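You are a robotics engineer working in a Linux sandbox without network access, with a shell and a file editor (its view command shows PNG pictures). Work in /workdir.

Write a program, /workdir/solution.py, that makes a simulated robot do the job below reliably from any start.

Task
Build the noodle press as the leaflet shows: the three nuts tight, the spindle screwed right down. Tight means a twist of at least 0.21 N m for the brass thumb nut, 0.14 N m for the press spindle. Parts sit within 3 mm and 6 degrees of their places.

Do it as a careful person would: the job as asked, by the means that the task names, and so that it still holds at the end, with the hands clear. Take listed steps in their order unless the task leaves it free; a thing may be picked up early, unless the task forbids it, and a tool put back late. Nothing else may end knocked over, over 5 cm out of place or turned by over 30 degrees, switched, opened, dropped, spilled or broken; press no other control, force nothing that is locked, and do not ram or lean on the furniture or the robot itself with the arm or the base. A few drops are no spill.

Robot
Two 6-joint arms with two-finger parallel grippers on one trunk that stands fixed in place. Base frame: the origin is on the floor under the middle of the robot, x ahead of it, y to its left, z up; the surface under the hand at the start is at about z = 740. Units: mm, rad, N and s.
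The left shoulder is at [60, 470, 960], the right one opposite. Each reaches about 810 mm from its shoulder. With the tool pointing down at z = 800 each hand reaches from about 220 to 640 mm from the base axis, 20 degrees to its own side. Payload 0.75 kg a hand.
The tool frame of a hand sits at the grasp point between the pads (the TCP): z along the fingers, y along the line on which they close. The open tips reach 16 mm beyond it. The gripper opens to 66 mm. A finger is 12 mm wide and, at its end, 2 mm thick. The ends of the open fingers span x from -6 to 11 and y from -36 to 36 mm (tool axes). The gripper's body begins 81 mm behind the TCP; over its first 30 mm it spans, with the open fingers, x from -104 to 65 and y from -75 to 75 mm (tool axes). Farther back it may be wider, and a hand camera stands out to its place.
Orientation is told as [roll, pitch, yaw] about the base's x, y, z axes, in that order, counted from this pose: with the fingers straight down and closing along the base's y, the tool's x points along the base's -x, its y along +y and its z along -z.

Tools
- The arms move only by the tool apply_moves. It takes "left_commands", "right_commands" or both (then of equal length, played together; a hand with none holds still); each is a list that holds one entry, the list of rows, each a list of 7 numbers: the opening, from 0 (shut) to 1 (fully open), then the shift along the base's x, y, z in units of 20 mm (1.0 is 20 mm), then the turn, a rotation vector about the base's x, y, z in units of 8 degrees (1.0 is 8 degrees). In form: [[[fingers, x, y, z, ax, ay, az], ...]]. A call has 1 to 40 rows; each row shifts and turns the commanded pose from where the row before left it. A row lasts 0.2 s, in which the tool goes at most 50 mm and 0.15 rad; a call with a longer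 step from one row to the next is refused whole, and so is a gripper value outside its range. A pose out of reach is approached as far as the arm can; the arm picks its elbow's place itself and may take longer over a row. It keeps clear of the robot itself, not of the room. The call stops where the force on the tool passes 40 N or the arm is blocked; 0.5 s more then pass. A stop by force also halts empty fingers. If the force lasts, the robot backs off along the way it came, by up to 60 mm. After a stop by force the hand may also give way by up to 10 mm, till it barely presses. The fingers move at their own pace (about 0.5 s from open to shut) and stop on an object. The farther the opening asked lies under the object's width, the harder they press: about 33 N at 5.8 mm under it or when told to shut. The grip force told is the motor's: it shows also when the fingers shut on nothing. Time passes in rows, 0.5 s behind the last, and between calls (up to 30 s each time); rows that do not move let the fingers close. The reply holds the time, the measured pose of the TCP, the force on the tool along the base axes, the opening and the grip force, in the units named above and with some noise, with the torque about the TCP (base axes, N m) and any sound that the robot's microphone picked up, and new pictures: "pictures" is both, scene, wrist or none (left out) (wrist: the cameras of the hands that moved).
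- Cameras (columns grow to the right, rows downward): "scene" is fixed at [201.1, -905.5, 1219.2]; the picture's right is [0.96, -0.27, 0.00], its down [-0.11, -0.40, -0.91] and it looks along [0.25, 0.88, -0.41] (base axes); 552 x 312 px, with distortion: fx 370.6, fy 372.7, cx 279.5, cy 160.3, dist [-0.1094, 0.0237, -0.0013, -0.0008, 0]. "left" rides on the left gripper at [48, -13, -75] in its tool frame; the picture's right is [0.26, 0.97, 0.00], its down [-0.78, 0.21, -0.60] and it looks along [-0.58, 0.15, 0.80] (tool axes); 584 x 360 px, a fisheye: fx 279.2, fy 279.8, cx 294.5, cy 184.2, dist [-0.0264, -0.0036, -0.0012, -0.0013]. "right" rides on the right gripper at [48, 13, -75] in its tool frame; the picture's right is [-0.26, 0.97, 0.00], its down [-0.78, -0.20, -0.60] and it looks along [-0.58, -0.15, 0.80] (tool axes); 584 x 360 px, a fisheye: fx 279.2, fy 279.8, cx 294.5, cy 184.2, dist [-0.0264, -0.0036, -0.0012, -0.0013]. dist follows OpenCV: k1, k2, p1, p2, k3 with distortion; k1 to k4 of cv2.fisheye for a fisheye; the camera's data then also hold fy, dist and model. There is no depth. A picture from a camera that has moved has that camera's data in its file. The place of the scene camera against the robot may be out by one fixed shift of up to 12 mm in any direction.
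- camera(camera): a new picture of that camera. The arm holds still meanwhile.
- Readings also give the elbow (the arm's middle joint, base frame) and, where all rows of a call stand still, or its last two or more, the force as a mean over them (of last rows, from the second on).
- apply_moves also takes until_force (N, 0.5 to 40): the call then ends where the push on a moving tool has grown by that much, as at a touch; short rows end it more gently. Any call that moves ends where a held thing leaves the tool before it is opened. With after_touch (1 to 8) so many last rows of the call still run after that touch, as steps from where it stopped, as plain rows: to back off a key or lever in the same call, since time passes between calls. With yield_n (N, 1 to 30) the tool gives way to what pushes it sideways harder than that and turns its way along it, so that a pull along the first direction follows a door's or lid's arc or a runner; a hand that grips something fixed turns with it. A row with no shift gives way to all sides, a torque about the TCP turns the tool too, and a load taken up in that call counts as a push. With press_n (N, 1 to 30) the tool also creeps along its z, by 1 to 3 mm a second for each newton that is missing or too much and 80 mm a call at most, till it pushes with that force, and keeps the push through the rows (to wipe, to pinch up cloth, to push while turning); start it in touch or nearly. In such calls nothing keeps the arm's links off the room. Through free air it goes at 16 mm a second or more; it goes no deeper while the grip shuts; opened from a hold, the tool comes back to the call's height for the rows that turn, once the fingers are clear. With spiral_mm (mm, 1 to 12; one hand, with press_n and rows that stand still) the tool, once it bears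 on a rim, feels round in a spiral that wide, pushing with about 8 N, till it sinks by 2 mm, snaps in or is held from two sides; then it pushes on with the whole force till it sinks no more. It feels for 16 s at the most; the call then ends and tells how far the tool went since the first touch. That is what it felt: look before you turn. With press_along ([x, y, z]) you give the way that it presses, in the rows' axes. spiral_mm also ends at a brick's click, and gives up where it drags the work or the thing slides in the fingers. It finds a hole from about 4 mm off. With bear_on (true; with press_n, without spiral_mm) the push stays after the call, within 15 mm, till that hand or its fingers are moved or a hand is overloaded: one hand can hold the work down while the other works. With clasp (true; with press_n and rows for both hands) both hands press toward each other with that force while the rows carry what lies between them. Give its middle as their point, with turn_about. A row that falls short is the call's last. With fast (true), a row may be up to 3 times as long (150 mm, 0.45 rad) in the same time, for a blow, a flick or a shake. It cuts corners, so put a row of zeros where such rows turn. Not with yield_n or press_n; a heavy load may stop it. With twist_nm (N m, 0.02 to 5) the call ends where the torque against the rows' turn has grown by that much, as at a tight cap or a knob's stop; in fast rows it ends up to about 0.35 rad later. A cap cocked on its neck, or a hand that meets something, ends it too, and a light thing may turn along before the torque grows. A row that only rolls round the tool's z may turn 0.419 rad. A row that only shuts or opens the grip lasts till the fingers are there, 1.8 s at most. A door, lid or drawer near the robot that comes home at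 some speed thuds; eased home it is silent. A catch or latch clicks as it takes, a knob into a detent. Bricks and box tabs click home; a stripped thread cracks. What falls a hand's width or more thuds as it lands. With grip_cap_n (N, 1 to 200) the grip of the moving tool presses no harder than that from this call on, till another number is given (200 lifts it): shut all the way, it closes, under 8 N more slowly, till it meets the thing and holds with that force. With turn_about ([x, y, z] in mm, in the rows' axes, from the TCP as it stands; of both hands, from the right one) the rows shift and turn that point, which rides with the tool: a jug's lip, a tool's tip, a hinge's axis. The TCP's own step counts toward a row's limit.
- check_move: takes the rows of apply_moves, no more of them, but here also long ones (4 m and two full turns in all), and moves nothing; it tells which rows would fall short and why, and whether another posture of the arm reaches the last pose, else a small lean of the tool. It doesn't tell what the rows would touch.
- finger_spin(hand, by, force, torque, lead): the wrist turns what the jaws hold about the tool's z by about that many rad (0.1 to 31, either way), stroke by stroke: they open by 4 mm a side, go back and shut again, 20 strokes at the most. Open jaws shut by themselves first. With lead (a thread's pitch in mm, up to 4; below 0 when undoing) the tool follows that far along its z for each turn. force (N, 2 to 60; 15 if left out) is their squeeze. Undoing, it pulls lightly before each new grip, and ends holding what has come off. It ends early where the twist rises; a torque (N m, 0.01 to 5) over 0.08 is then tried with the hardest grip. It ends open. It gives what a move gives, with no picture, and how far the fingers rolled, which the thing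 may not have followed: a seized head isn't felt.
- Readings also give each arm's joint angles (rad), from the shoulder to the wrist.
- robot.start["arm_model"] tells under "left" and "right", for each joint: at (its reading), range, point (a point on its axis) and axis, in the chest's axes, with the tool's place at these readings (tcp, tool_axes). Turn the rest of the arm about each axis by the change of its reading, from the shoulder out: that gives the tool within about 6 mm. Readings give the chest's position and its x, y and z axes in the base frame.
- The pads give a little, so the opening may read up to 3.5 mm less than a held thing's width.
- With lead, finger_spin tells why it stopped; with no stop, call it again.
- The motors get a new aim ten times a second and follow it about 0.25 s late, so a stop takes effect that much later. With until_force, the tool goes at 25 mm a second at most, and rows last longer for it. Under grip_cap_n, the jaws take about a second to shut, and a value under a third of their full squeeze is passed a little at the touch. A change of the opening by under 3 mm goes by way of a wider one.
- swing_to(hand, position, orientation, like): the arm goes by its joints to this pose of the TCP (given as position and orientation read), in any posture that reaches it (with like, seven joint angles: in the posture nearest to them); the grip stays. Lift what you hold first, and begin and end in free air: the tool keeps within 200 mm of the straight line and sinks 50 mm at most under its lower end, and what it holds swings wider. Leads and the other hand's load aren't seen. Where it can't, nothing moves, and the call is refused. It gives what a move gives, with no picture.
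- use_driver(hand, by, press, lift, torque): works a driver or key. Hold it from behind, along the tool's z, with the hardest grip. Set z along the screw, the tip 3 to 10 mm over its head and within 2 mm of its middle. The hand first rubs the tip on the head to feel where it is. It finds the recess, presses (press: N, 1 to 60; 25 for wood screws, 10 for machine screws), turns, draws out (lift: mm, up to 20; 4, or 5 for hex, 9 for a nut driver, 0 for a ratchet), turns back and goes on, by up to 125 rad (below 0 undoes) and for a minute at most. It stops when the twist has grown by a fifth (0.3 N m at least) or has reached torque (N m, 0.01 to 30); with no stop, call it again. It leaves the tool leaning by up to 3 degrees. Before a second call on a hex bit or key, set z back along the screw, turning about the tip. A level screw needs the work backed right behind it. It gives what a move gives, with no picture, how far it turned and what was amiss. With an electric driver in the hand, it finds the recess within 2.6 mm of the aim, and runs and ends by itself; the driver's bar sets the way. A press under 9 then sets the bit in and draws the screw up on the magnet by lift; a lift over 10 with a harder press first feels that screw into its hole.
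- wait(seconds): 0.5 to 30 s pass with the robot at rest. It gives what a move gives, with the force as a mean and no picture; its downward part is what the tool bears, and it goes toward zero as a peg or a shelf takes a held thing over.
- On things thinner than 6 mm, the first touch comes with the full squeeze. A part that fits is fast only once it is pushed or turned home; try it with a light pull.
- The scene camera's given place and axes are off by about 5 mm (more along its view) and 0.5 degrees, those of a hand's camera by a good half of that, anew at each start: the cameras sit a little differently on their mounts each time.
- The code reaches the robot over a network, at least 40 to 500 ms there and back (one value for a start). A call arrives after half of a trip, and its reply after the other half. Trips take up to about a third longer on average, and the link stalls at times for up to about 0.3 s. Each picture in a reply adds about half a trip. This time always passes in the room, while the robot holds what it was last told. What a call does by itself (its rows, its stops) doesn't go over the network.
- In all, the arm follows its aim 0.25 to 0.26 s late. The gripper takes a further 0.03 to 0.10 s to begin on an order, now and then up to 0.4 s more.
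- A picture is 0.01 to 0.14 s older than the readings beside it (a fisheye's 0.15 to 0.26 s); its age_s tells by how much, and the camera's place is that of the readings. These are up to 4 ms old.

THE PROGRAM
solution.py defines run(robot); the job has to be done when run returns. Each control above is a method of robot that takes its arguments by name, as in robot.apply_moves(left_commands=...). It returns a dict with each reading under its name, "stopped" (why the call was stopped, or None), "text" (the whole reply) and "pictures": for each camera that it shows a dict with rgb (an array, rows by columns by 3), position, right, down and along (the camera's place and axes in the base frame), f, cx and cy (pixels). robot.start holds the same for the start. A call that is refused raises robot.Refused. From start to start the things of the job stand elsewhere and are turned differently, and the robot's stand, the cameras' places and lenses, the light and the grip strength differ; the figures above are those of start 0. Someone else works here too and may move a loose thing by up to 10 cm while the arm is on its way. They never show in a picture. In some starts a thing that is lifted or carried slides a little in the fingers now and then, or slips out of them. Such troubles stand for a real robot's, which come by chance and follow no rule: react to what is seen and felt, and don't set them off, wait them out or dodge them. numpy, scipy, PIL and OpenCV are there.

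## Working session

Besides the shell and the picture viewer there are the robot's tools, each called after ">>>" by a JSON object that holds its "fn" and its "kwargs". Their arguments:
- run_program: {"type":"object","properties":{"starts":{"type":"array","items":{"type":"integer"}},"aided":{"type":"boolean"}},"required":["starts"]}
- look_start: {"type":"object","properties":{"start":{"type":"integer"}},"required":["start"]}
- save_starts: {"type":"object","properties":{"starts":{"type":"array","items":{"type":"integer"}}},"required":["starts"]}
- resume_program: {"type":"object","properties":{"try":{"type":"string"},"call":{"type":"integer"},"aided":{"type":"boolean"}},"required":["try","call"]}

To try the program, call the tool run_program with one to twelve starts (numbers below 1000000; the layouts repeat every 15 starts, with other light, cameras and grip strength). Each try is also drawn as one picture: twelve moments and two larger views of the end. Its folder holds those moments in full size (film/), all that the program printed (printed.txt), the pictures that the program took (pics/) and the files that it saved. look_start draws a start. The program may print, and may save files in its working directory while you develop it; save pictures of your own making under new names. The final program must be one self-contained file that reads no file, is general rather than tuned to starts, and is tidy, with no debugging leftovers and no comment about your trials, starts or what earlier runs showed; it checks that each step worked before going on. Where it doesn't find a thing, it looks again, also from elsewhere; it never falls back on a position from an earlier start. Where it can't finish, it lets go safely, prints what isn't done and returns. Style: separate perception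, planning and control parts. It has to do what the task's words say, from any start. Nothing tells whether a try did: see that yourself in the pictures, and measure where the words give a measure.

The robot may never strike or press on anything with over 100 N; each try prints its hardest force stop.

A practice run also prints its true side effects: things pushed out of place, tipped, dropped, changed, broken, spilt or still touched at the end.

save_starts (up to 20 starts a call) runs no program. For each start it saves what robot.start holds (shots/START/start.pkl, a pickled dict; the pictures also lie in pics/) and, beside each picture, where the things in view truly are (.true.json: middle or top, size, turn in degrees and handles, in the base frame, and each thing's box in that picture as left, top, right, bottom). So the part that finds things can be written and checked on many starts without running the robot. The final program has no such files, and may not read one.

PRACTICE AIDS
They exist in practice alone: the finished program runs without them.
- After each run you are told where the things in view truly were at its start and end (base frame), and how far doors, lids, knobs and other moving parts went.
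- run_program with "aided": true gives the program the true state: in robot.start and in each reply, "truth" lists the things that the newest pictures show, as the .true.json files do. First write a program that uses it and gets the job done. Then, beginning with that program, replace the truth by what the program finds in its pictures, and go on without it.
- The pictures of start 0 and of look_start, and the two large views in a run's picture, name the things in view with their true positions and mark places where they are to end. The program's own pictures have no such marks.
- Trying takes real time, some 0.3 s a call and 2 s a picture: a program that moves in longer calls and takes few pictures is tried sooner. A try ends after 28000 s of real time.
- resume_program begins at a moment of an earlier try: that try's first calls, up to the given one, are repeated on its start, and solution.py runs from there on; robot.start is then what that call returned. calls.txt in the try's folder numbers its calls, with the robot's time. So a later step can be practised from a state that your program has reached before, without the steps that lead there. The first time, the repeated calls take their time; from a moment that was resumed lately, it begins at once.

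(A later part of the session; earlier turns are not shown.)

```bash
cd /workdir && cat src/34_parts.py src/36_scene.py
```

```text
# ======================================================================================
# Perception: finding the loose parts
# ======================================================================================

FREE = np.array([0.15, 0.15, 0.15, 5.0, 5.0, 4.0])
ASKEW = np.array([0.04, 0.04, 0.04, 2.0, 2.0, 1.0])
CLEARLY_SEEN = 0.36


class Relief:
    """The views' edges laid over each other at each height, in which a shape is sought at all places at once."""

    RISE, MARGIN = 10 / 3, 45

    def __init__(self, views, plan, boards):
        self.views, self.plan, self.layers = views, plan, {}
        self.board_rims = on_boards(boards, plan.at(0), 5) & ~on_boards(boards, plan.at(0), -4)

    def layer(self, level):
        if level not in self.layers:
            points, total, weights = self.plan.at(TABLE_Z + level * self.RISE), 0.0, 0.0
            for view in self.views:
                pixels = view.project(points)
                along_x, along_y = np.gradient(pixels @ [1, 1j])
                weight = view.shows(pixels) * np.minimum(1, 300 / length(points - view.eye)) ** 4
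                total = total + sampled(view.grain, pixels) @ [1, -1j] * np.exp(2j * np.angle(along_x + 1j * along_y)) * weight
                weights = weights + weight
            field = np.pad(total / (weights + 0.1) * np.where(self.board_rims & (level < 5), 0.3, 1), self.MARGIN)
            self.layers[level] = field.real.astype(np.float32), field.imag.astype(np.float32)
        return self.layers[level]

    def match(self, kind, T):
        """For each place, how well the edges agree with the outline from above of a kind posed about the origin."""
        above = carried(inverse(T), Z * 1e5)
        points, tangents = kind.edges(above, (2.5 + kind.reach / 9) / length(above))
        seen = ~kind.hides(points, above)
        points, turns = carried(T, points[seen]), -(unit(tangents[seen] @ T[:2, :3].T) @ [1, 1j]) ** 2
        cells = np.round((points - Z * TABLE_Z) / [self.plan.cell, self.plan.cell, self.RISE]).astype(int) + [self.MARGIN, self.MARGIN, 0]
        rows, columns = self.plan.xy.shape[:2]
        total = np.zeros((rows, columns), np.float32)
        for (i, j, level), turn in zip(cells, turns):
            for field, weight in zip(self.layer(level), (turn.real, turn.imag)):
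                cv2.scaleAdd(field[i:i + rows, j:j + columns], weight, total, total)
        return total / (len(points) + 2)


def resting(kind, R):
    """The pose of a turned kind with its middle over the origin and its lowest point at height 0."""
    return pose(R, np.r_[-(R @ kind.middle)[:2], -(kind.hull @ R[2]).min() - 0.1])


def attitudes(kind, tilt):
    """The ways in which a kind can face at a tilt given in degrees."""
    step, sine = 9.0 / kind.reach, abs(math.sin(math.radians(tilt)))
    period = np.pi if kind.either_way and tilt == 90 else TURN
    yaws = np.linspace(0, period, int(period * min(1, 1.5 * sine) / step) + 1, endpoint=False)
    spins = np.arange(0, TURN / kind.spokes, step) if kind.spokes and sine < 0.9 else [0.0]
    return [resting(kind, rot_z(yaw) @ rot_y(math.radians(tilt)) @ rot_z(spin)) for yaw in yaws for spin in spins]


def likely_poses(relief, kind, tilts, boards, known):
    """The poses at which a kind matches best, apart from each other and from the known things."""
    plan = relief.plan
    poses = [shifted(T, Z * ground) for tilt in tilts for T in attitudes(kind, tilt) for ground in (TABLE_Z, BOARD_Z)[:1 + (tilt in kind.rests)]]
    raised = on_boards(boards, plan.at(0), 8)
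    for foot in (thing for thing in known if thing.kind is FOOT):
        raised |= length(plan.xy - foot.T[:2, 3]) < FOOT_RADIUS
    barred = {False: on_boards(boards, plan.at(0), -kind.reach - 5), True: ~raised}
    best, which = np.zeros(plan.xy.shape[:2]), np.zeros(plan.xy.shape[:2], int)
    for index, T in enumerate(poses):
        score = relief.match(kind, T) * ~barred[carried(T, kind.hull)[:, 2].min() > TABLE_Z + 5]
        which[score > best] = index
        best = np.maximum(best, score)
    for thing in known:
        for piece in thing.kind.pieces if thing.kind in (*PARTS, LEAFLET) and thing.kind is not DISH else ():
            cells = (carried(thing.T, piece)[:, :2] - plan.xy[0, 0]) / plan.cell
            cv2.fillConvexPoly(best, cv2.convexHull(cells[:, ::-1].round().astype(np.int32)), 0)
    for _ in range(2 * kind.count + 3):
        spot = plan.peak(best)
        if best.max() > 0.1:
            yield shifted(poses[which.flat[best.argmax()]], (*spot, 0))
        best[length(plan.xy - spot) < 14] = 0


def closest_views(views, point, count):
    showing = [view for view in views if view.shows(view.project(point))]
    return sorted(showing, key=lambda view: length(point - view.eye))[:count]


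def colour_share(views, thing, blockers):
    """How much of what should show of the thing has its colour."""
    points, values = thing.skin[::3], [np.zeros(5)]
    for view in views:
        pixels = view.project(points[view.unhidden(points, {thing, *blockers})])
        values.append(likeness(sampled(view.smooth, pixels), view, thing.kind.colour))
    return float(np.concatenate(values).mean())


def seat(thing, boards):
    """Puts a thing that rests in one of its usual ways exactly on its ground; else leaves it as it was seen."""
    kind = thing.kind
    if kind.either_way and thing.T[2, 2] < 0:
        thing.T = thing.T @ pose(rot_y(np.pi), 2 * kind.middle)
    axis, tilt = thing.T[:3, 2], tilt_of(thing.T)
    rest = min(np.radians(kind.rests), key=lambda usual: abs(usual - tilt))
    T = resting(kind, swing(axis, rot_z(heading(axis)) @ rot_y(rest)[:, 2]) @ thing.T[:3, :3])
    bottom = (thing.middle - carried(T, kind.middle))[2]
    ground = min((TABLE_Z, BOARD_Z), key=lambda z: abs(z - bottom))
    backed = on_boards(boards, thing.middle, 4 if ground == BOARD_Z else -4) == (ground == BOARD_Z)
    if backed and abs(bottom - ground) < 4.5 and abs(tilt - rest) < 0.02 + 2.0 / kind.reach:
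        thing.T = shifted(T, (*thing.middle[:2], ground))
    thing.expect(FLAT if tilt_of(thing.T) < 1e-4 else ASKEW)


def evidence(views, thing, blockers):
    """How surely the views show the thing where it is thought to be, from 0 to 1."""
    edges = sweep(views, thing, np.zeros((1, 3)), blockers)[0]
    return edges * ramp(colour_share(views, thing, blockers), 0.0, 0.3)


def sighting(views, kind, T, boards, known):
    """A thing fitted from a rough pose, and the evidence for it."""
    thing = Thing(kind, T, FREE)
    near = closest_views(views, thing.middle, 7)
    adjust(near, [thing], (3, 2.5, 2, 1.5, 1.2, 1), known, cameras=False)
    seat(thing, boards)
    adjust(near, [thing], (1.5, 1), known, cameras=False)
    sunk = ground_under(boards, thing.skin) - thing.skin[:, 2]
    return evidence(near, thing, known) * ramp(sunk.max(), 12, 4), thing


def sharpened(views, kind, T, known):
    """The pose close to a rough one at which the views agree best with a kind."""
    thing = Thing(kind, T)
    hinge = pose(p=thing.middle)
    poses = [hinge @ pose(rot_z(yaw)) @ inverse(hinge) @ T for yaw in span(0.24, 0.08)]
    move_to_best(closest_views(views, thing.middle, 7), thing, poses, grid(span(3.6, 1.2), span(3.6, 1.2), span(1.2, 1.2)), known)
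    return thing.T


def ground_under(boards, points):
    return np.where(on_boards(boards, points, -3), BOARD_Z, TABLE_Z)


def overlap(a, b):
    """Whether two things would lie in each other."""
    if length(a.middle - b.middle) > a.kind.reach + b.kind.reach or b.kind.colour == "wood":
        return False
    return any((cKDTree(p.skin).query(q.skin, distance_upper_bound=3.0)[0] < 3.0).mean() > 0.15 for p, q in ((a, b), (b, a)))


def find_parts(views, wanted, plan, boards, known, hints=()):
    """Finds as many as it can of the wanted kinds, first as they usually rest, then askew, then in what room is left.

    Hints are sightings on the press, which count for more and may touch what is known.
    """
    relief, found, wanted = Relief(views, plan, boards), [], list(wanted)
    candidates, hinted = [(score + 0.08, thing) for score, thing in hints], [thing for _, thing in hints]
    for usual, askew, least in ((True, False, 0.6), (False, True, 0.46), (True, True, CLEARLY_SEEN)):
        for kind in dict.fromkeys(wanted):
            odd = (9, 18) if kind.spokes else range(15, 90 if kind.either_way else 180, 15)
            for tilts in [[tilt] for tilt in kind.rests] * usual + [odd] * askew:
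                poses = list(likely_poses(relief, kind, tilts, boards, known + found))
                poses += [sharpened(views, kind, T, known + found) for T in poses if usual and askew]
                candidates += [sighting(views, kind, T, boards, known + found) for T in poses]
        for score, thing in sorted(candidates, key=lambda candidate: -candidate[0]):
            others = found if thing in hinted else known + found
            if score > least and thing.kind in wanted and not any(overlap(thing, other) for other in others):
                wanted.remove(thing.kind)
                found.append(thing)
    return found


# ======================================================================================
# Perception: keeping track of everything
# ======================================================================================

FAINTLY_SEEN = 0.22
UNDER_CAMERA = np.array([0.007, 0.007, 0.015, 4.0, 4.0, 2.0])
STANDING = np.array([1e-4, 1e-4, 0.05, 3.0, 3.0, 1.2])
IN_FINGERS = np.array([0.015, 0.15, 0.015, 4.0, 0.7, 4.0])
IN_ITS_SEAT = np.array([0.01, 0.01, 0.02, 1.5, 1.5, 0.5])
NEAR_ITS_SEAT = np.array([0.03, 0.03, 0.02, 1.5, 1.5, 2.0])
ON_ITS_THREAD = np.array([0.005, 0.005, 0.05, 0.4, 0.4, 2.0])
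CLOSE_FIT = (2.5, 2, 1.5, 1.2, 1, 1)


def upright(T, z):
    return pose(swing(T[:3, 2], Z) @ T[:3, :3], (*T[:2, 3], z))


def yawed(T, angles):
    return [nudged(T, np.r_[0, 0, angle, 0, 0, 0]) for angle in angles]


class Scene:
    """All that is known of the table: the foot with what is mounted on it, the loose parts and the fixtures."""

    def __init__(self, views):
        for calibration in {view.calibration for view in views}:
            calibrate_mount([view for view in views if view.calibration is calibration])
        for view in views:
            view.place()
        self.foot, self.boards = find_ground(views)
        if evidence(views, self.foot, ()) < CLEARLY_SEEN:
            raise Setback("the press foot was not found")
        self.fixtures = [find_leaflet(views, self.boards), Thing(PEGS, self.boards[0].T), Thing(STAND, self.boards[1].T)]
        middle = np.mean([board.middle[1] for board in self.boards])
        self.low, self.high = np.array([find_table_edge(views), middle - 620]), np.array([780, middle + 620])
        self.loose = []
        self.loose += find_parts(views, self.missing, self.plan(), self.boards, self.things)

    @property
    def things(self):
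        return self.foot.group + self.loose + self.fixtures

    @property
    def missing(self):
        known = [thing.kind for thing in self.things]
        return [kind for kind in PARTS for _ in range(kind.count - known.count(kind))]

    def mounted(self, kind):
        return [part for part in self.foot.riders if part.kind is kind]

    def cloud(self, without=()):
        """Points on all that a hand has to keep clear of."""
        return np.vstack([thing.skin for thing in self.things if thing not in without] + [ROBOT_STAND.skin]).astype(np.float32)

    def plan(self, centre=None, reach=np.inf):
        centre = self.low if centre is None else centre[:2]
        return Plan(2.5, np.clip(centre - reach, self.low, self.high - 50), np.clip(centre + reach, self.low + 50, self.high))

    def review(self, views, places, centre=None, reach=np.inf):
        """Checks what the views show against what is known, and seeks what has gone, also at places on the foot."""
        balance(views, self.boards)
        inside = [thing for thing in (self.foot, *self.loose) if centre is None or length(thing.middle[:2] - centre[:2]) < reach]
        for thing in inside:
            near = closest_views(views, thing.middle, 6)
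            if thing is self.foot and len(near) > 1:
                if self.track_foot(near) < CLEARLY_SEEN:
                    self.find_foot(views)
                self.foot.move_to(upright(self.foot.T, TABLE_Z))
                self.foot.expect(FLAT)
                adjust(near, [self.foot], CLOSE_FIT, self.things)
                self.review_dish(near)
            elif len(near) > 1 and self.track_part(near, thing) < CLEARLY_SEEN:
                self.loose.remove(thing)
        hints = [self.sighting_over(views, kind, self.foot.T @ T, heights) for kind, T, heights in places if kind in self.missing]
        self.loose += find_parts(views, self.missing, self.plan(centre, reach), self.boards, self.things, hints)

    def review_dish(self, views):
        """Counts the dish as loose again, with all that stands over it, if something has knocked it out of its shallow seat."""
        for dish in self.mounted(DISH) if not self.mounted(NUT) else ():
            before, score = dish.T, evidence(views, dish, self.things)
            clearer = self.track(views, dish, NEAR_ITS_SEAT, 45.0) > max(CLEARLY_SEEN, score + 0.1)
            if clearer and length((dish.T - self.foot.T)[:2, 3]) > 4.0:
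                self.loose += [part for part in self.foot.riders if part.kind is not LONG_SLEEVE]
                self.foot.riders = self.mounted(LONG_SLEEVE)
            else:
                dish.T = before

    def sighting_over(self, views, kind, seat, heights):
        """The evidence for a part in a seat, or stuck at about one of the heights above it, and that part."""
        part, near = Thing(kind, seat), closest_views(views, seat[:3, 3], 6)
        tips = np.outer(np.arange(0, np.pi, 0.06), Z) if kind is SPINDLE else np.vstack([np.zeros(3), circle(6) * 0.07, circle(8) * 0.15])
        twists = np.array([np.r_[tip, 0, 0, height] for tip in tips for height in heights])
        shifts = grid(span(1.5, 1.5), span(1.5, 1.5), span(7.5, 1.5))
        move_to_best(near, part, [nudged(seat, twist) for twist in twists], shifts, self.things, doubt=0.2 * length(twists[:, None, :2]))
        part.expect(ASKEW)
        adjust(near, [part], CLOSE_FIT, self.things, cameras=False)
        return evidence(near, part, self.things), part

    def find_foot(self, views):
        """Seeks the foot after someone has moved it."""
        plan, old = self.plan(self.foot.middle, 160), upright(self.foot.T, TABLE_Z)
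        spot = plan.peak(Relief(views, plan, self.boards).match(DISC, pose(p=Z * TABLE_Z)))
        poses = yawed(pose(old[:3, :3], (*spot, TABLE_Z)), span(TURN / 6, 0.025))
        move_to_best(views, self.foot, poses, grid(span(3, 1.5), span(3, 1.5), [0]), spacing=12)
        if self.track_foot(views) < FAINTLY_SEEN:
            self.foot.move_to(old)
            raise Setback("the press foot was not found")

    def track(self, views, thing, spread, reach, yaws=(0.0,)):
        """Refits a thing that should be near where it was; it stays there unless the views bear out the fit."""
        balance(views, self.boards)
        before, shifts = thing.T, grid(span(reach, 1.0), span(reach, 1.0), [0])
        move_to_best(views, thing, yawed(before, yaws), shifts, self.things, doubt=0.003 * length(shifts) + 0.5 * np.abs(yaws)[:, None])
        thing.expect(spread)
        adjust(views, [thing], CLOSE_FIT, self.things, cameras=False)
        score = evidence(views, thing, self.things)
        if score < FAINTLY_SEEN:
            thing.move_to(before)
        return score

    def track_foot(self, views, reach=9.0):
        self.foot.move_to(upright(self.foot.T, TABLE_Z))
        return self.track(views, self.foot, UNDER_CAMERA, reach, span(0.06, 0.015))

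    def track_part(self, views, part):
        level = tilt_of(part.T) < 0.01
        yaws = span(0.06, 0.02) if part.kind.spokes or not level else (0.0,)
        return self.track(views, part, STANDING if level else ASKEW, 11.0, yaws)

    def track_held(self, view, part, in_hand, scope=1):
        """Refits a held part, which may have slid, spun or swung in the fingers; returns the evidence for it."""
        balance([view], self.boards)
        tool, slides = view.tool, grid(span(7 * scope, 0.8), span(1, 1), span(7 * scope, 0.8))
        pads, angles, part.T = tool @ pose(p=(PAD_MIDDLE, 0, 8)), span(0.24 * scope, 0.03), tool @ in_hand
        doubt = (0.25 * abs(angles)[:, None] + 0.006 * length(slides * [1, 3, 1])) / scope
        for hinge, turn in [(part.T, rot_z)] * bool(part.kind.spokes) + [(pads, rot_y)]:
            poses = [hinge @ pose(turn(angle)) @ inverse(hinge) @ part.T for angle in angles]
            move_to_best([view], part, poses, slides @ tool[:3, :3].T, self.things, doubt=doubt)
        part.expect(IN_FINGERS, pads)
        adjust([view], [part], (4, 3) + CLOSE_FIT, self.things, cameras=False)
        score = evidence([view], part, self.things)
        return score if score > CLEARLY_SEEN or scope > 1 else self.track_held(view, part, in_hand, 2)

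    def track_seated(self, view, part, seat, highest):
        """Fits a part that was let go over its seat, and may have stuck on its way down."""
        shifts = grid(span(2, 1.0), span(2, 1.0), np.arange(0, highest, 1.0))
        move_to_best([view], part, [seat], shifts, self.things, doubt=0.02 * length(shifts[:, :2]) + 0.001 * shifts[:, 2])
        part.expect(NEAR_ITS_SEAT)
        adjust([view], [part], CLOSE_FIT, self.things, cameras=False)
        return evidence([view], part, self.things)

    def track_screw(self, view, part, lowest):
        """Fits a nut or the spindle somewhere on its thread, above its lowest pose."""
        poses = yawed(lowest, np.arange(0, np.pi, 0.02) if part.kind.spokes else [0.0])
        shifts = grid(span(1, 1.0), span(1, 1.0), np.arange(-1, 18, 0.5))
        move_to_best([view], part, poses, shifts, self.things, doubt=0.02 * length(shifts[:, :2]))
        part.expect(ON_ITS_THREAD)
        adjust([view], [part], CLOSE_FIT, self.things, cameras=False)
        return evidence([view], part, self.things)

    def follow_foot(self, view, rod, pin, turn):
        """Refits the foot after one of its rods was drawn to the pin, which turned it by about that much."""
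        held = pose(rot_z(turn) @ (self.foot.T @ rod)[:3, :3], (*pin[:2], TABLE_Z))
        poses = [T @ inverse(rod) for T in yawed(held, span(0.6, 0.015))]
        move_to_best([view], self.foot, poses, grid(span(6, 1.5), span(6, 1.5), [0]), self.things, 10)
        return self.track_foot([view])
```

```bash
cd /workdir && cat src/40_planning.py
```

```text
# ======================================================================================
# Planning: the leaflet's steps, and the ways to hold each part
# ======================================================================================

# `rest` and `entry` are heights of a part's underside above the table: in its seat, and where it first meets its guide.
# It is first pushed in by `probe`, and may be let go as far as `drop` above its rest.
Step = collections.namedtuple("Step", "kind seats rest entry probe drop guide")
CENTRE = [np.eye(4)]
STEPS = [
    Step(DISH, CENTRE, 13, 15, 3.5, 0, FOOT),
    Step(LONG_SLEEVE, RODS, 13, ROD_TOP, 11, 45, FOOT),
    Step(HOLDER, CENTRE, 73, ROD_TOP, 8, 25, FOOT),
    Step(CUP, CENTRE, 53, 81, 11, 5, HOLDER),
    Step(PISTON, CENTRE, 56, 103, 10, 20, CUP),
    Step(SHORT_SLEEVE, RODS, 81, ROD_TOP, 11, 25, FOOT),
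    Step(BRIDGE, CENTRE, 126, ROD_TOP, 10, 0, FOOT),
    Step(NUT, RODS, 143.5, ROD_TOP, 8.5, 0, FOOT),
    Step(SPINDLE, CENTRE, 131, 150, 11, 0, BRIDGE),
]
SET_DOWN = Step(None, (), 0, 8, 0, 0, None)
LOOKING_GAP = 16.0

Grip = collections.namedtuple("Grip", "tool width cost lean", defaults=(0.0, 0))
LEANS = (0, 12, -12, 24, -24, 36, -36, 48, -48, 60, -60, 75, -75, 90, -90)


def grips_at(tips, closing, width, depths, toward=-Z, leans=LEANS, cost=0.0, lean_cost=0.0, best_lean=0):
    """Grips whose fingertips reach down to a point of the part; a depth tells how far beyond the TCP they hold it."""
    R = np.stack([np.cross(closing, toward), closing, toward], 1)
    grips = []
    for lean, depth in itertools.product(leans, depths):
        pad, turn = np.array([PAD_MIDDLE, 0, depth]), rot_y(math.radians(lean))
        beyond = max(turn[2] @ (FINGER_CORNERS[corner] - pad) for corner in ("toe", "heel"))
        tool = pose(R @ turn, tips - toward * beyond) @ pose(p=-pad)
        grips.append(Grip(tool, width, cost + 0.08 * (depth - depths[0]) + lean_cost * math.radians(lean - best_lean) ** 2, lean))
    return grips


def all_grips():
    wall, bearings = rot_y(0.43), [rot_z(a) for a in np.radians([30, 12, 48])]
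    shallow = dict(leans=(12, 0, 24, -12, 36), lean_cost=12, best_lean=11)
    grips = {
        DISH: [grips_at((43.4, 0, 23) - 16 * wall[:, 2], s * wall[:, 0], 2.6, [6], -wall[:, 2], LEANS[:7], lean_cost=2) for s in (1, -1)],
        LONG_SLEEVE: [grips_at((0, 0, 38), Y, 18, [3, 9, 13])],
        HOLDER: [grips_at(R @ (34.3, 0, 1), s * R[:, 0], 10, [12], **shallow) for R in bearings for s in (1, -1)]
        + [grips_at((0, 48, 1), s * X, 17.4, [12], cost=0.7, **shallow) for s in (1, -1)],
        CUP: [grips_at((0, 0, 34.5), Y, 55, [8, 12])],
        PISTON: [grips_at((0, 0, 42), Y, 16, [3, 9], lean_cost=0.5), grips_at((0, 0, 16), Y, 16, [6], cost=1)],
        SHORT_SLEEVE: [grips_at((0, 0, 23), Y, 18, [3, 9, 13])],
        BRIDGE: [grips_at((0, 0, 11), rot_z(a)[:, 0], 30, [9], leans=LEANS[:9], lean_cost=1) for a in np.arange(8) * TURN / 24],
        NUT: [grips_at((0, 0, 2), Y, 28, [9, 12], lean_cost=1, best_lean=6)],
        SPINDLE: [grips_at((0, 0, 42), X, 21.8, [6], leans=LEANS[:9])]
        + [grips_at((0, 21, 53.6) - 7 * rot_y(b)[:, 2], s * rot_y(b)[:, 0], 13, [9], -rot_y(b)[:, 2], LEANS[:5], cost=1.5)
           for b in span(1.4, 0.35) for s in (1, -1)],
    }
    return {kind: sum(groups, []) for kind, groups in grips.items()}


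GRIPS = all_grips()


def alike_poses(kind, T, spokes):
    """Poses in which a part with so many spokes looks the same as at T."""
    spins = np.arange(spokes) * TURN / spokes if spokes else heading(T[2, :2]) + np.arange(24) * TURN / 24
    poses = [T @ pose(rot_z(spin)) for spin in spins]
    return poses + [P @ pose(rot_y(np.pi), 2 * kind.middle) for P in poses if kind.either_way]


def seat_spokes(step):
    return 3 if step.kind in (HOLDER, BRIDGE) else 0


def squared_up(T, seat, spokes):
    """The pose in a seat that is nearest to the attitude T."""
    R = swing(T[:3, 2], seat[:3, 2]) @ T[:3, :3]
    if spokes:
        R = R @ rot_z(-wrapped(heading(R[:, 0] @ seat[:3, :3]), TURN / spokes))
    return pose(R, seat[:3, 3])


def holes_of(kind):
    return np.array([place[:3, 3] for place in (RODS if kind in (HOLDER, BRIDGE) else CENTRE)])


def entry_depths(step, T, seat):
    """How far each hole of a part at T has got on to its guide."""
    holes = holes_of(step.kind)
    off = carried(inverse(squared_up(T, seat, seat_spokes(step))) @ T, holes) - holes
    if step.kind is DISH:
        return np.where((length(off[:, :2]) < 2.3) & (off[:, 2] < 5), np.inf, 0.0)
    return np.where(length(off[:, :2]) < 5.0, step.entry - step.rest - off[:, 2], 0.0)


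def levelled(kind, T):
    """The pose T of a part made level about its highest hole."""
    pivot, R = max(carried(T, holes_of(kind)), key=lambda hole: hole[2]), swing(T[:3, 2], Z)
    return pose(R, pivot - R @ pivot) @ T


def sits(step, T, seat):
    """Whether a part at T lies in its seat."""
    gap = twist_between(squared_up(T, seat, seat_spokes(step)), T)
    lowest, highest = (-12.0, 3.3) if step.kind in (NUT, SPINDLE) else (-4.5, 4.5)
    level = length(gap[:2]) < 0.04 + 2.0 / step.kind.reach and abs(gap[2]) < 0.06
    return level and lowest < gap[5] < highest and length(gap[3:5]) < (2.5 if step.kind is DISH else 3.5)


def way_out(tool):
    """The direction nearest to straight up in which open fingers slide off what they held."""
    return unit(Z - tool[2, 1] * tool[:3, 1])


def hover_over(tool, part):
    """The pose above a grip from which the part is looked at."""
    tips = carried(tool, Z * FINGER_TIP)[2] - 5
    return shifted(tool, way_out(tool) * max(32.0, carried(part.T, part.kind.hull)[:, 2].max() + 10 - tips))


# ======================================================================================
# Planning: clearances and routes
# ======================================================================================

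class Shape:
    """A set of convex pieces."""

    def __init__(self, pieces):
        planes = []
        for piece in pieces:
            normals = np.unique(np.vstack([ConvexHull(piece).equations[:, :3], np.eye(3), -np.eye(3)]).round(1), axis=0)
            planes.append(np.c_[unit(normals), (piece @ unit(normals).T).max(0)])
        self.planes, self.starts = np.vstack(planes).astype(np.float32), np.cumsum([0] + [len(p) for p in planes[:-1]])
        self.corners = np.vstack(pieces)
        self.middle, self.half = (self.corners.max(0) + self.corners.min(0)) / 2, np.ptp(self.corners, axis=0) / 2

    def clearance(self, T, points, most=20.0):
        """How far at least the points lie from the shape at pose T."""
        local = (T[:3, :3].T.astype(np.float32) @ points.T) - (T[:3, 3] @ T[:3, :3]).astype(np.float32)[:, None]
        for axis in range(3):
            local = local[:, abs(local[axis] - self.middle[axis]) < self.half[axis] + most]
        if not local.size:
            return most
        return min(most, float(np.maximum.reduceat(self.planes[:, :3] @ local - self.planes[:, 3:], self.starts).min()))

    def headroom(self, T, boards):
        """How far the shape is above the table and the boards."""
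        corners = carried(T, self.corners)
        return (corners[:, 2] - ground_under(boards, corners)).min()


@functools.lru_cache(maxsize=64)
def hand_shape(opening):
    return Shape([side for piece in FINGER_PIECES for side in on_fingers(piece, opening)] + HAND_PIECES)


@functools.cache
def part_shape(kind):
    return Shape(kind.pieces)


def tightness(clearance, roomy=12.0):
    return np.inf if clearance < 1.5 else 0.03 * max(0.0, roomy - clearance) ** 2


def strain(q):
    """How awkward a posture is: a stretched arm or a straight wrist moves poorly."""
    if not within(WORKING_RANGE, q):
        return np.inf
    return 6 * max(0, 0.95 - q[2]) ** 2 + 5 * max(0, 0.6 - q[4]) ** 2 + 0.25 * q[3] ** 2 + 0.02 * q[5] ** 2


def cheapest(options, judge, bound=np.inf):
    """The least total cost among (cost, option) pairs, and its result; judge(option) gives a further cost and the result."""
    best = None
    for cost, option in sorted(options, key=lambda pair: pair[0]):
        if cost >= bound:
            break
        further, result = judge(option)
        if cost + further < bound:
            bound, best = cost + further, result
    return (np.inf if best is None else bound), best


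def raised(calibration, q, rise):
    """Joint angles that lift the tool, drawn toward the shoulder as far as the arm needs for it."""
    tool = shifted(calibration.tool(q), Z * rise)
    inward = unit((SHOULDER[calibration.hand] - tool[:3, 3]) * [1, 1, 0])
    for pull in range(0, 160, 15):
        lifted = calibration.joints(shifted(tool, inward * pull))
        if lifted is not None and lifted[2] > 0.45 and abs(lifted - q).max() < 1.2 and abs(lifted[5]) < 2.93:
            return lifted
    return None


def route(scene, calibration, start, end, opening, load=None, in_hand=None):
    """Stations in joint space from start to end, at the lowest height that is clear."""
    cloud = scene.cloud(without=[load])
    shapes = [(hand_shape(round(opening)), np.eye(4))] + ([(part_shape(load.kind), in_hand)] if load else [])

    def room(q):
        tool = calibration.tool(q)
        return min(min(shape.clearance(tool @ T, cloud), shape.headroom(tool @ T, scene.boards)) for shape, T in shapes)

    def shortfall(a, b, wanted):
        count = 2 + int(abs((b - a) * [1, 1, 1, 0.4, 0.4, 0.25]).max() / 0.03)
        worst = 0.0
        for q in np.linspace(a, b, count):
            worst = max(worst, wanted - room(q))
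            if worst > wanted:
                return np.inf
        return 40 * worst

    def lifts(q):
        wanted = min(16.0, room(q)) - 2.0
        tops = [(rise, raised(calibration, q, rise) if rise else q) for rise in (0, 25, 50, 80, 110, 145, 185, 230)]
        return [(rise + shortfall(q, top, max(wanted, 0.5)) * (rise > 0), top) for rise, top in tops if top is not None]

    pairs = [(a + b, (up, down)) for (a, up), (b, down) in itertools.product(lifts(start), lifts(end))]
    stations = cheapest(pairs, lambda tops: (shortfall(*tops, 16.0), [*tops, end]))[1]
    if stations is None:
        raise Setback("no clear way for the %s arm" % calibration.hand)
    return stations


# ======================================================================================
# Planning: who takes a part, how, and where it goes
# ======================================================================================

Take = collections.namedtuple("Take", "T opening")
Put = collections.namedtuple("Put", "T drop seat")
Carry = collections.namedtuple("Carry", "hand part grip take put step")
RELEASE_GAP, DEAREST = 5.0, 16.0
RIM_MARKS = ring(FOOT_RADIUS, FOOT_HEIGHT, 25)
FOOT_MARKS = np.vstack([RIM_MARKS] + [carried(rod, grid([0], [0], np.linspace(30, ROD_TOP + 1, 9))) for rod in RODS])


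def nearest_hand(point):
    return min(HANDS, key=lambda hand: length(point[:2] - SHOULDER[hand][:2]))


class Planner:
    def __init__(self, scene, calibrations):
        self.scene, self.calibrations, self.sights = scene, calibrations, {}
        self.failures = collections.Counter()

    def effort(self, hand, tool, above):
        """The cost of working at a tool pose and at another above it."""
        if tool[2, 2] > -0.3:
            return np.inf
        joints = self.calibrations[hand].joints
        low = joints(tool)
        if strain(low) == np.inf:
            return np.inf
        high = joints(above)
        return np.inf if high is None or abs(high - low).max() > 1.5 else max(strain(low), strain(high)) + 2 * (1 + tool[2, 2])

    def blindness(self, hand, part, T, grip):
        """The cost of seeing little of the foot, or a sleeve end on, while the part hovers at T."""
        calibration = self.calibrations[hand]
        if (hand, round(grip.width)) not in self.sights:
            self.sights[hand, round(grip.width)] = View(calibration.picture, calibration, np.ones(6), grip.width)
        view = self.sights[hand, round(grip.width)]
        view.pose = T @ grip.tool @ calibration.mount()
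        view.eye = view.pose[:3, 3]
        marks = carried(self.scene.foot.T, FOOT_MARKS)
        weights = 1 / (1 + (length(marks - T[:3, 3]) / 70) ** 2)
        seen = view.unhidden(marks, [Thing(part.kind, T)])
        end_on = (part.kind in SLEEVES) * ramp(length(unit(view.eye - carried(T, part.kind.middle))[:2]), 0.26, 0.17)
        return 12 * max(0.0, 0.6 - np.average(seen, weights=weights)) ** 2 + 7 * ramp(seen[:len(RIM_MARKS)].mean(), 0.3, 0.0) + 2.5 * end_on

    def takes(self, hand, part, grip):
        options = []
        for T in alike_poses(part.kind, part.T, part.kind.spokes):
            tool = T @ grip.tool
            uphill = (part.kind is HOLDER) * max(0.0, T[2, :2] @ grip.tool[:2, 3])
            options.append((self.effort(hand, tool, shifted(tool, Z * 40)) + 0.3 * uphill, T))
        return [option for option in options if option[0] < np.inf]

    def judge_take(self, part, grip, T, cloud):
        tool, best = T @ grip.tool, (np.inf, None)
        poses = [shifted(tool, way_out(tool) * rise) for rise in (0, 16, 40)]
        for gap in (11, 6):
            shape = hand_shape(round(min(FULL_OPENING, grip.width + 2 * gap)))
            headroom = shape.headroom(tool, self.scene.boards)
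            if headroom > 0.2:
                cost = 0.2 * max(0, 2 - headroom) + tightness(min(shape.clearance(P, cloud) for P in poses))
                if cost < best[0]:
                    cost += tightness(min(shape.clearance(P, part.skin.astype(np.float32)) for P in poses[:2]), 9.0)
                    best = min(best, (cost, Take(T, min(FULL_OPENING, grip.width + 2 * gap))), key=lambda pair: pair[0])
        return best

    def puts(self, hand, kind, grip, step, seats):
        """Ways to bring a grip to the seats, a dict of poses."""
        rise = LOOKING_GAP + (step.entry if step is SET_DOWN else max(step.entry, ROD_TOP)) - step.rest
        slant = 2.5 * (math.acos(min(1.0, -grip.tool[2, 2])) / 0.63) ** 3 * (step.kind in (*SLEEVES, NUT))
        options = []
        for key, seat_pose in seats.items():
            for T in alike_poses(kind, seat_pose, seat_spokes(step))[:seat_spokes(step) or 24]:
                tool = T @ grip.tool
                options.append((self.effort(hand, tool, shifted(tool, Z * rise)) + slant, (T, key)))
        return [option for option in options if option[0] < np.inf]

    def judge_put(self, hand, part, grip, step, T, key, cloud):
        tool, shape = T @ grip.tool, hand_shape(round(min(FULL_OPENING, grip.width + 2 * RELEASE_GAP)))
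        room = min(shape.clearance(shifted(tool, Z * (step.drop + rise)), cloud) for rise in (15, 35, 65, 100))
        if step is SET_DOWN:
            cost = tightness(part_shape(part.kind).clearance(T, cloud, 30.0) - 8, 22.0) + 1e9 * (shape.headroom(tool, self.scene.boards) < 0.2)
        else:
            cost = self.blindness(hand, part, shifted(T, Z * (step.entry + LOOKING_GAP - step.rest)), grip)
        best = (np.inf, None)
        for drop in range(step.drop, -1, -5):
            room = min(room, shape.clearance(shifted(tool, Z * drop), cloud))
            if room < 1.5:
                break
            best = min(best, (cost + tightness(room, 9.0) + 0.03 * drop, Put(T, drop, key)), key=lambda pair: pair[0])
        return best

    def put(self, hand, part, grip, step, seats):
        """The best way to bring a part in a given grip to one of the seats."""
        cloud = self.scene.cloud(without=[part])
        return cheapest(self.puts(hand, part.kind, grip, step, seats), lambda option: self.judge_put(hand, part, grip, step, *option, cloud))

    def covered(self, part, ignore):
        """Whether another loose part lies over this one."""
        others = [other.skin for other in self.scene.loose if other is not part and other not in ignore]
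        cloud = np.vstack(others + [ROBOT_STAND.skin]).astype(np.float32)
        return any(part_shape(part.kind).clearance(shifted(part.T, Z * rise), cloud) < -3.0 for rise in range(8, 130, 4))

    def carry(self, part, step, seats, bound=DEAREST, ignore=()):
        """The best way to take a part to one of the seats in one grip."""
        if self.covered(part, ignore):
            return np.inf, None
        cloud = self.scene.cloud(without=[part, *ignore])
        near = [cloud[length(cloud[:, :2] - p[:2]) < 340] for p in (part.middle, np.mean([T[:3, 3] for T in seats.values()], 0))]
        options = []
        for hand, grip in itertools.product(HANDS, GRIPS[part.kind]):
            takes = self.takes(hand, part, grip) if length(part.middle - SHOULDER[hand]) < 830 else ()
            puts = self.puts(hand, part.kind, grip, step, seats) if takes else ()
            if puts:
                least = min(cost for cost, _ in takes) + min(cost for cost, _ in puts)
                doubt = 1.2 * self.failures[part.kind, hand, grip.lean]
                options.append((grip.cost + doubt + least, (hand, grip, takes, puts, least)))

        def judge(option):
            hand, grip, takes, puts, least = option
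            taking, take = cheapest(takes, lambda T: self.judge_take(part, grip, T, near[0]), bound)
            putting, put = cheapest(puts, lambda choice: self.judge_put(hand, part, grip, step, *choice, near[1]), bound - taking)
            return taking + putting - least, Carry(hand, part, grip, take, put, step)

        return cheapest(options, judge, bound)

    def free_spots(self, part, hands, keep_clear=(), count=4, lying=False, ignore=()):
        """Poses, best first, at which a part can be set on flat ground within reach of the hands."""
        scene, kind = self.scene, part.kind
        radius = kind.reach if lying else kind.radius
        base = min(radius, 42.0)
        points = Plan(10, scene.low + (base + 25, 120), scene.high - 120).at(0).reshape(-1, 3)
        flat = on_boards(scene.boards, points, -base - 4) | ~on_boards(scene.boards, points, radius + 8)
        obstacles = np.vstack([scene.cloud(without=[part, *ignore])[:, :2], *keep_clear])
        room = cKDTree(obstacles).query(points[:, :2])[0] - (base + radius) / 2
        cost = np.where(flat & (room > 16), (np.maximum(0, 65 - room) / 28) ** 2, np.inf) + length(points - scene.foot.middle * [1, 1, 0]) / 400
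        for hand in hands:
            distance = length(points[:, :2] - SHOULDER[hand][:2])
            cost += (np.maximum(0, distance - 520) / 70) ** 2 + (np.maximum(0, 330 - distance) / 40) ** 2
        spots = []
        while len(spots) < count and cost.min() < 25:
            best = points[cost.argmin()]
            T = resting(kind, rot_z(heading(best - SHOULDER[hands[0]])) @ rot_y(-math.radians(kind.rests[-1]))) if lying else np.eye(4)
            spots.append(shifted(T, best + Z * ground_under(scene.boards, best)))
            cost[length(points - best) < 45] = np.inf
        return spots

    def move_aside(self, parts, keep_clear):
        """A carry that takes one of the parts to free ground; one that lies may stay lying."""
        user = nearest_hand(self.scene.foot.middle)
        options = [(rank / 2 + 4 * lying + (hand != user), (part, spot))
                   for part in parts for lying in {False, tilt_of(part.T) > 0.7} for hand in HANDS
                   for rank, spot in enumerate(self.free_spots(part, [hand], [keep_clear], 3, lying))]
        return cheapest(options, lambda option: self.carry(option[0], SET_DOWN, {0: option[1]}))[1]

    def way_to(self, part, step, seats, ignore=()):
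        """The cost of getting a part to a seat, and the first carry: straight there, or to a spot for a new grip."""
        best = self.carry(part, step, seats, ignore=ignore)
        surcharge = 3.0 + 6.0 * (part.kind is SPINDLE)
        if best[0] > surcharge + 2:
            for spot in self.free_spots(part, [nearest_hand(part.middle), nearest_hand(self.scene.foot.middle)], ignore=ignore):
                first, carry = self.carry(part, SET_DOWN, {0: spot}, min(DEAREST, best[0] - surcharge), ignore)
                if carry:
                    moved = Thing(part.kind, carry.put.T)
                    second = self.carry(moved, step, seats, min(DEAREST, best[0] - surcharge - first), [part, *ignore])[0]
                    best = min(best, (first + second + surcharge, carry), key=lambda pair: pair[0])
        return best

    def make_room(self, part, step, seats):
        """A carry that moves away a neighbour of a part, or of the spot where it would get a new grip."""
        movable = [other for other in self.scene.loose if other is not part and other.kind is not SPINDLE]
        wish = self.way_to(part, step, seats, movable)[1]
        if wish is None:
            return None
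        places = [wish.put.T[:2, 3]] * (wish.step is SET_DOWN) + [part.middle[:2]]
        ground = np.vstack([place + grid(span(75, 15), span(75, 15)) for place in places])
        gaps = [(length(other.skin[:, :2] - place).min() - part.kind.radius, other) for other in movable for place in places]
        carries = (self.move_aside([other], ground) for gap, other in sorted(gaps, key=lambda pair: pair[0]) if gap < 90)
        return next(filter(None, carries), None)

    def spot_for_load(self, hand, part, grip):
        """A pose on free ground for a part that is already held."""
        around = self.scene.foot.middle[:2] + np.vstack([circle(60) * radius for radius in (60, 120, 170)])[:, :2]
        spots = [spot for lying in (False, True) for spot in self.free_spots(part, [hand], [around], 4, lying)]
        as_held = [resting(part.kind, rot_z(yaw) @ part.T[:3, :3]) for yaw in (0, 0.7, -0.7)]
        spots += [shifted(T, spot[:3, 3]) for spot in spots[:4] for T in as_held]
        put = cheapest(enumerate(spots), lambda spot: self.put(hand, part, grip, SET_DOWN, {0: spot}))[1]
        if put is None:
            raise Setback("no place to set the %s down" % part.kind.name)
        return put.T

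    def turning_pose(self, part, thread, hands=HANDS):
        """The hand and the upright tool pose at which a stroke on a nut or the spindle begins."""
        options = []
        for hand, T in itertools.product(hands, alike_poses(SPINDLE, part.T, part.kind.spokes)):
            tool = pose(swing(T[:3, 2], Z) @ T[:3, :3] @ rot_z(np.pi / 2) @ TOOL_DOWN, carried(T, Z * thread.tcp))
            q, above = (self.calibrations[hand].joints(shifted(tool, Z * rise)) for rise in (0, 32))
            if q is not None and above is not None and above[2] > 0.3 and SIDE[hand] * q[5] < ROLL_LIMIT:
                options.append((-SIDE[hand] * q[5] - 8 * q[2], hand, tool))
        if not options:
            raise Setback("the %s lies out of reach" % part.kind.name)
        return min(options, key=lambda option: option[0])[1:]

    def check_room(self, hand, part, grip, step, T):
        """Makes sure that the hand still fits over the press after its load has swung."""
        if self.judge_put(hand, part, grip, step, T, 0, self.scene.cloud(without=[part]))[1] is None:
            raise Setback("the %s has swung too far in the fingers" % part.kind.name)

    def next_seats(self):
        """The step and the pose of each seat that is to be filled next."""
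        open_steps = [step for step in STEPS if self.open_seats(step)]
        return [(step, T) for step in open_steps[:1] for T in self.open_seats(step).values()]

    def likely_places(self):
        """Where on the foot the next parts may sit or have stuck: their kind, seat and heights above it."""
        back = inverse(self.scene.foot.T)
        return [(step.kind, back @ T, np.arange(-6, min(step.entry - step.rest, 80) + 7, 14)) for step, T in self.next_seats()]

    def open_seats(self, step):
        """The poses of the step's seats that are still empty, by their number."""
        seats = {key: self.seat_pose(step, key) for key in range(len(step.seats))}
        return {key: T for key, T in seats.items() if not any(length(p.T[:2, 3] - T[:2, 3]) < 30 for p in self.scene.mounted(step.kind))}

    def seat_pose(self, step, key):
        foot = self.scene.foot
        T = foot.T @ pose(p=step.seats[key][:3, 3] + Z * step.rest)
        for guide in self.scene.mounted(step.guide):
            T = shifted(T, (guide.middle - carried(foot.T, Z * (guide.middle - foot.T[:3, 3])[2])) * [1, 1, 0])
        return T

    def next_carry(self, step):
        """The carry that gets on best with a step."""
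        seats, parts = self.open_seats(step), [part for part in self.scene.loose if part.kind is step.kind]
        options = [(0.0, part) for part in parts]
        cost, carry = cheapest(options, lambda part: self.carry(part, step, seats), 3.0)
        if carry is None:
            cost, carry = cheapest(options, lambda part: self.way_to(part, step, seats))
        for part in parts:
            ground = part.middle[:2] + grid(span(90, 15), span(90, 15))
            carry = carry or self.make_room(part, step, seats) or self.move_aside([part], ground)
        if carry is None:
            raise Setback("no way to take the %s to its place" % step.kind.name)
        return carry
```

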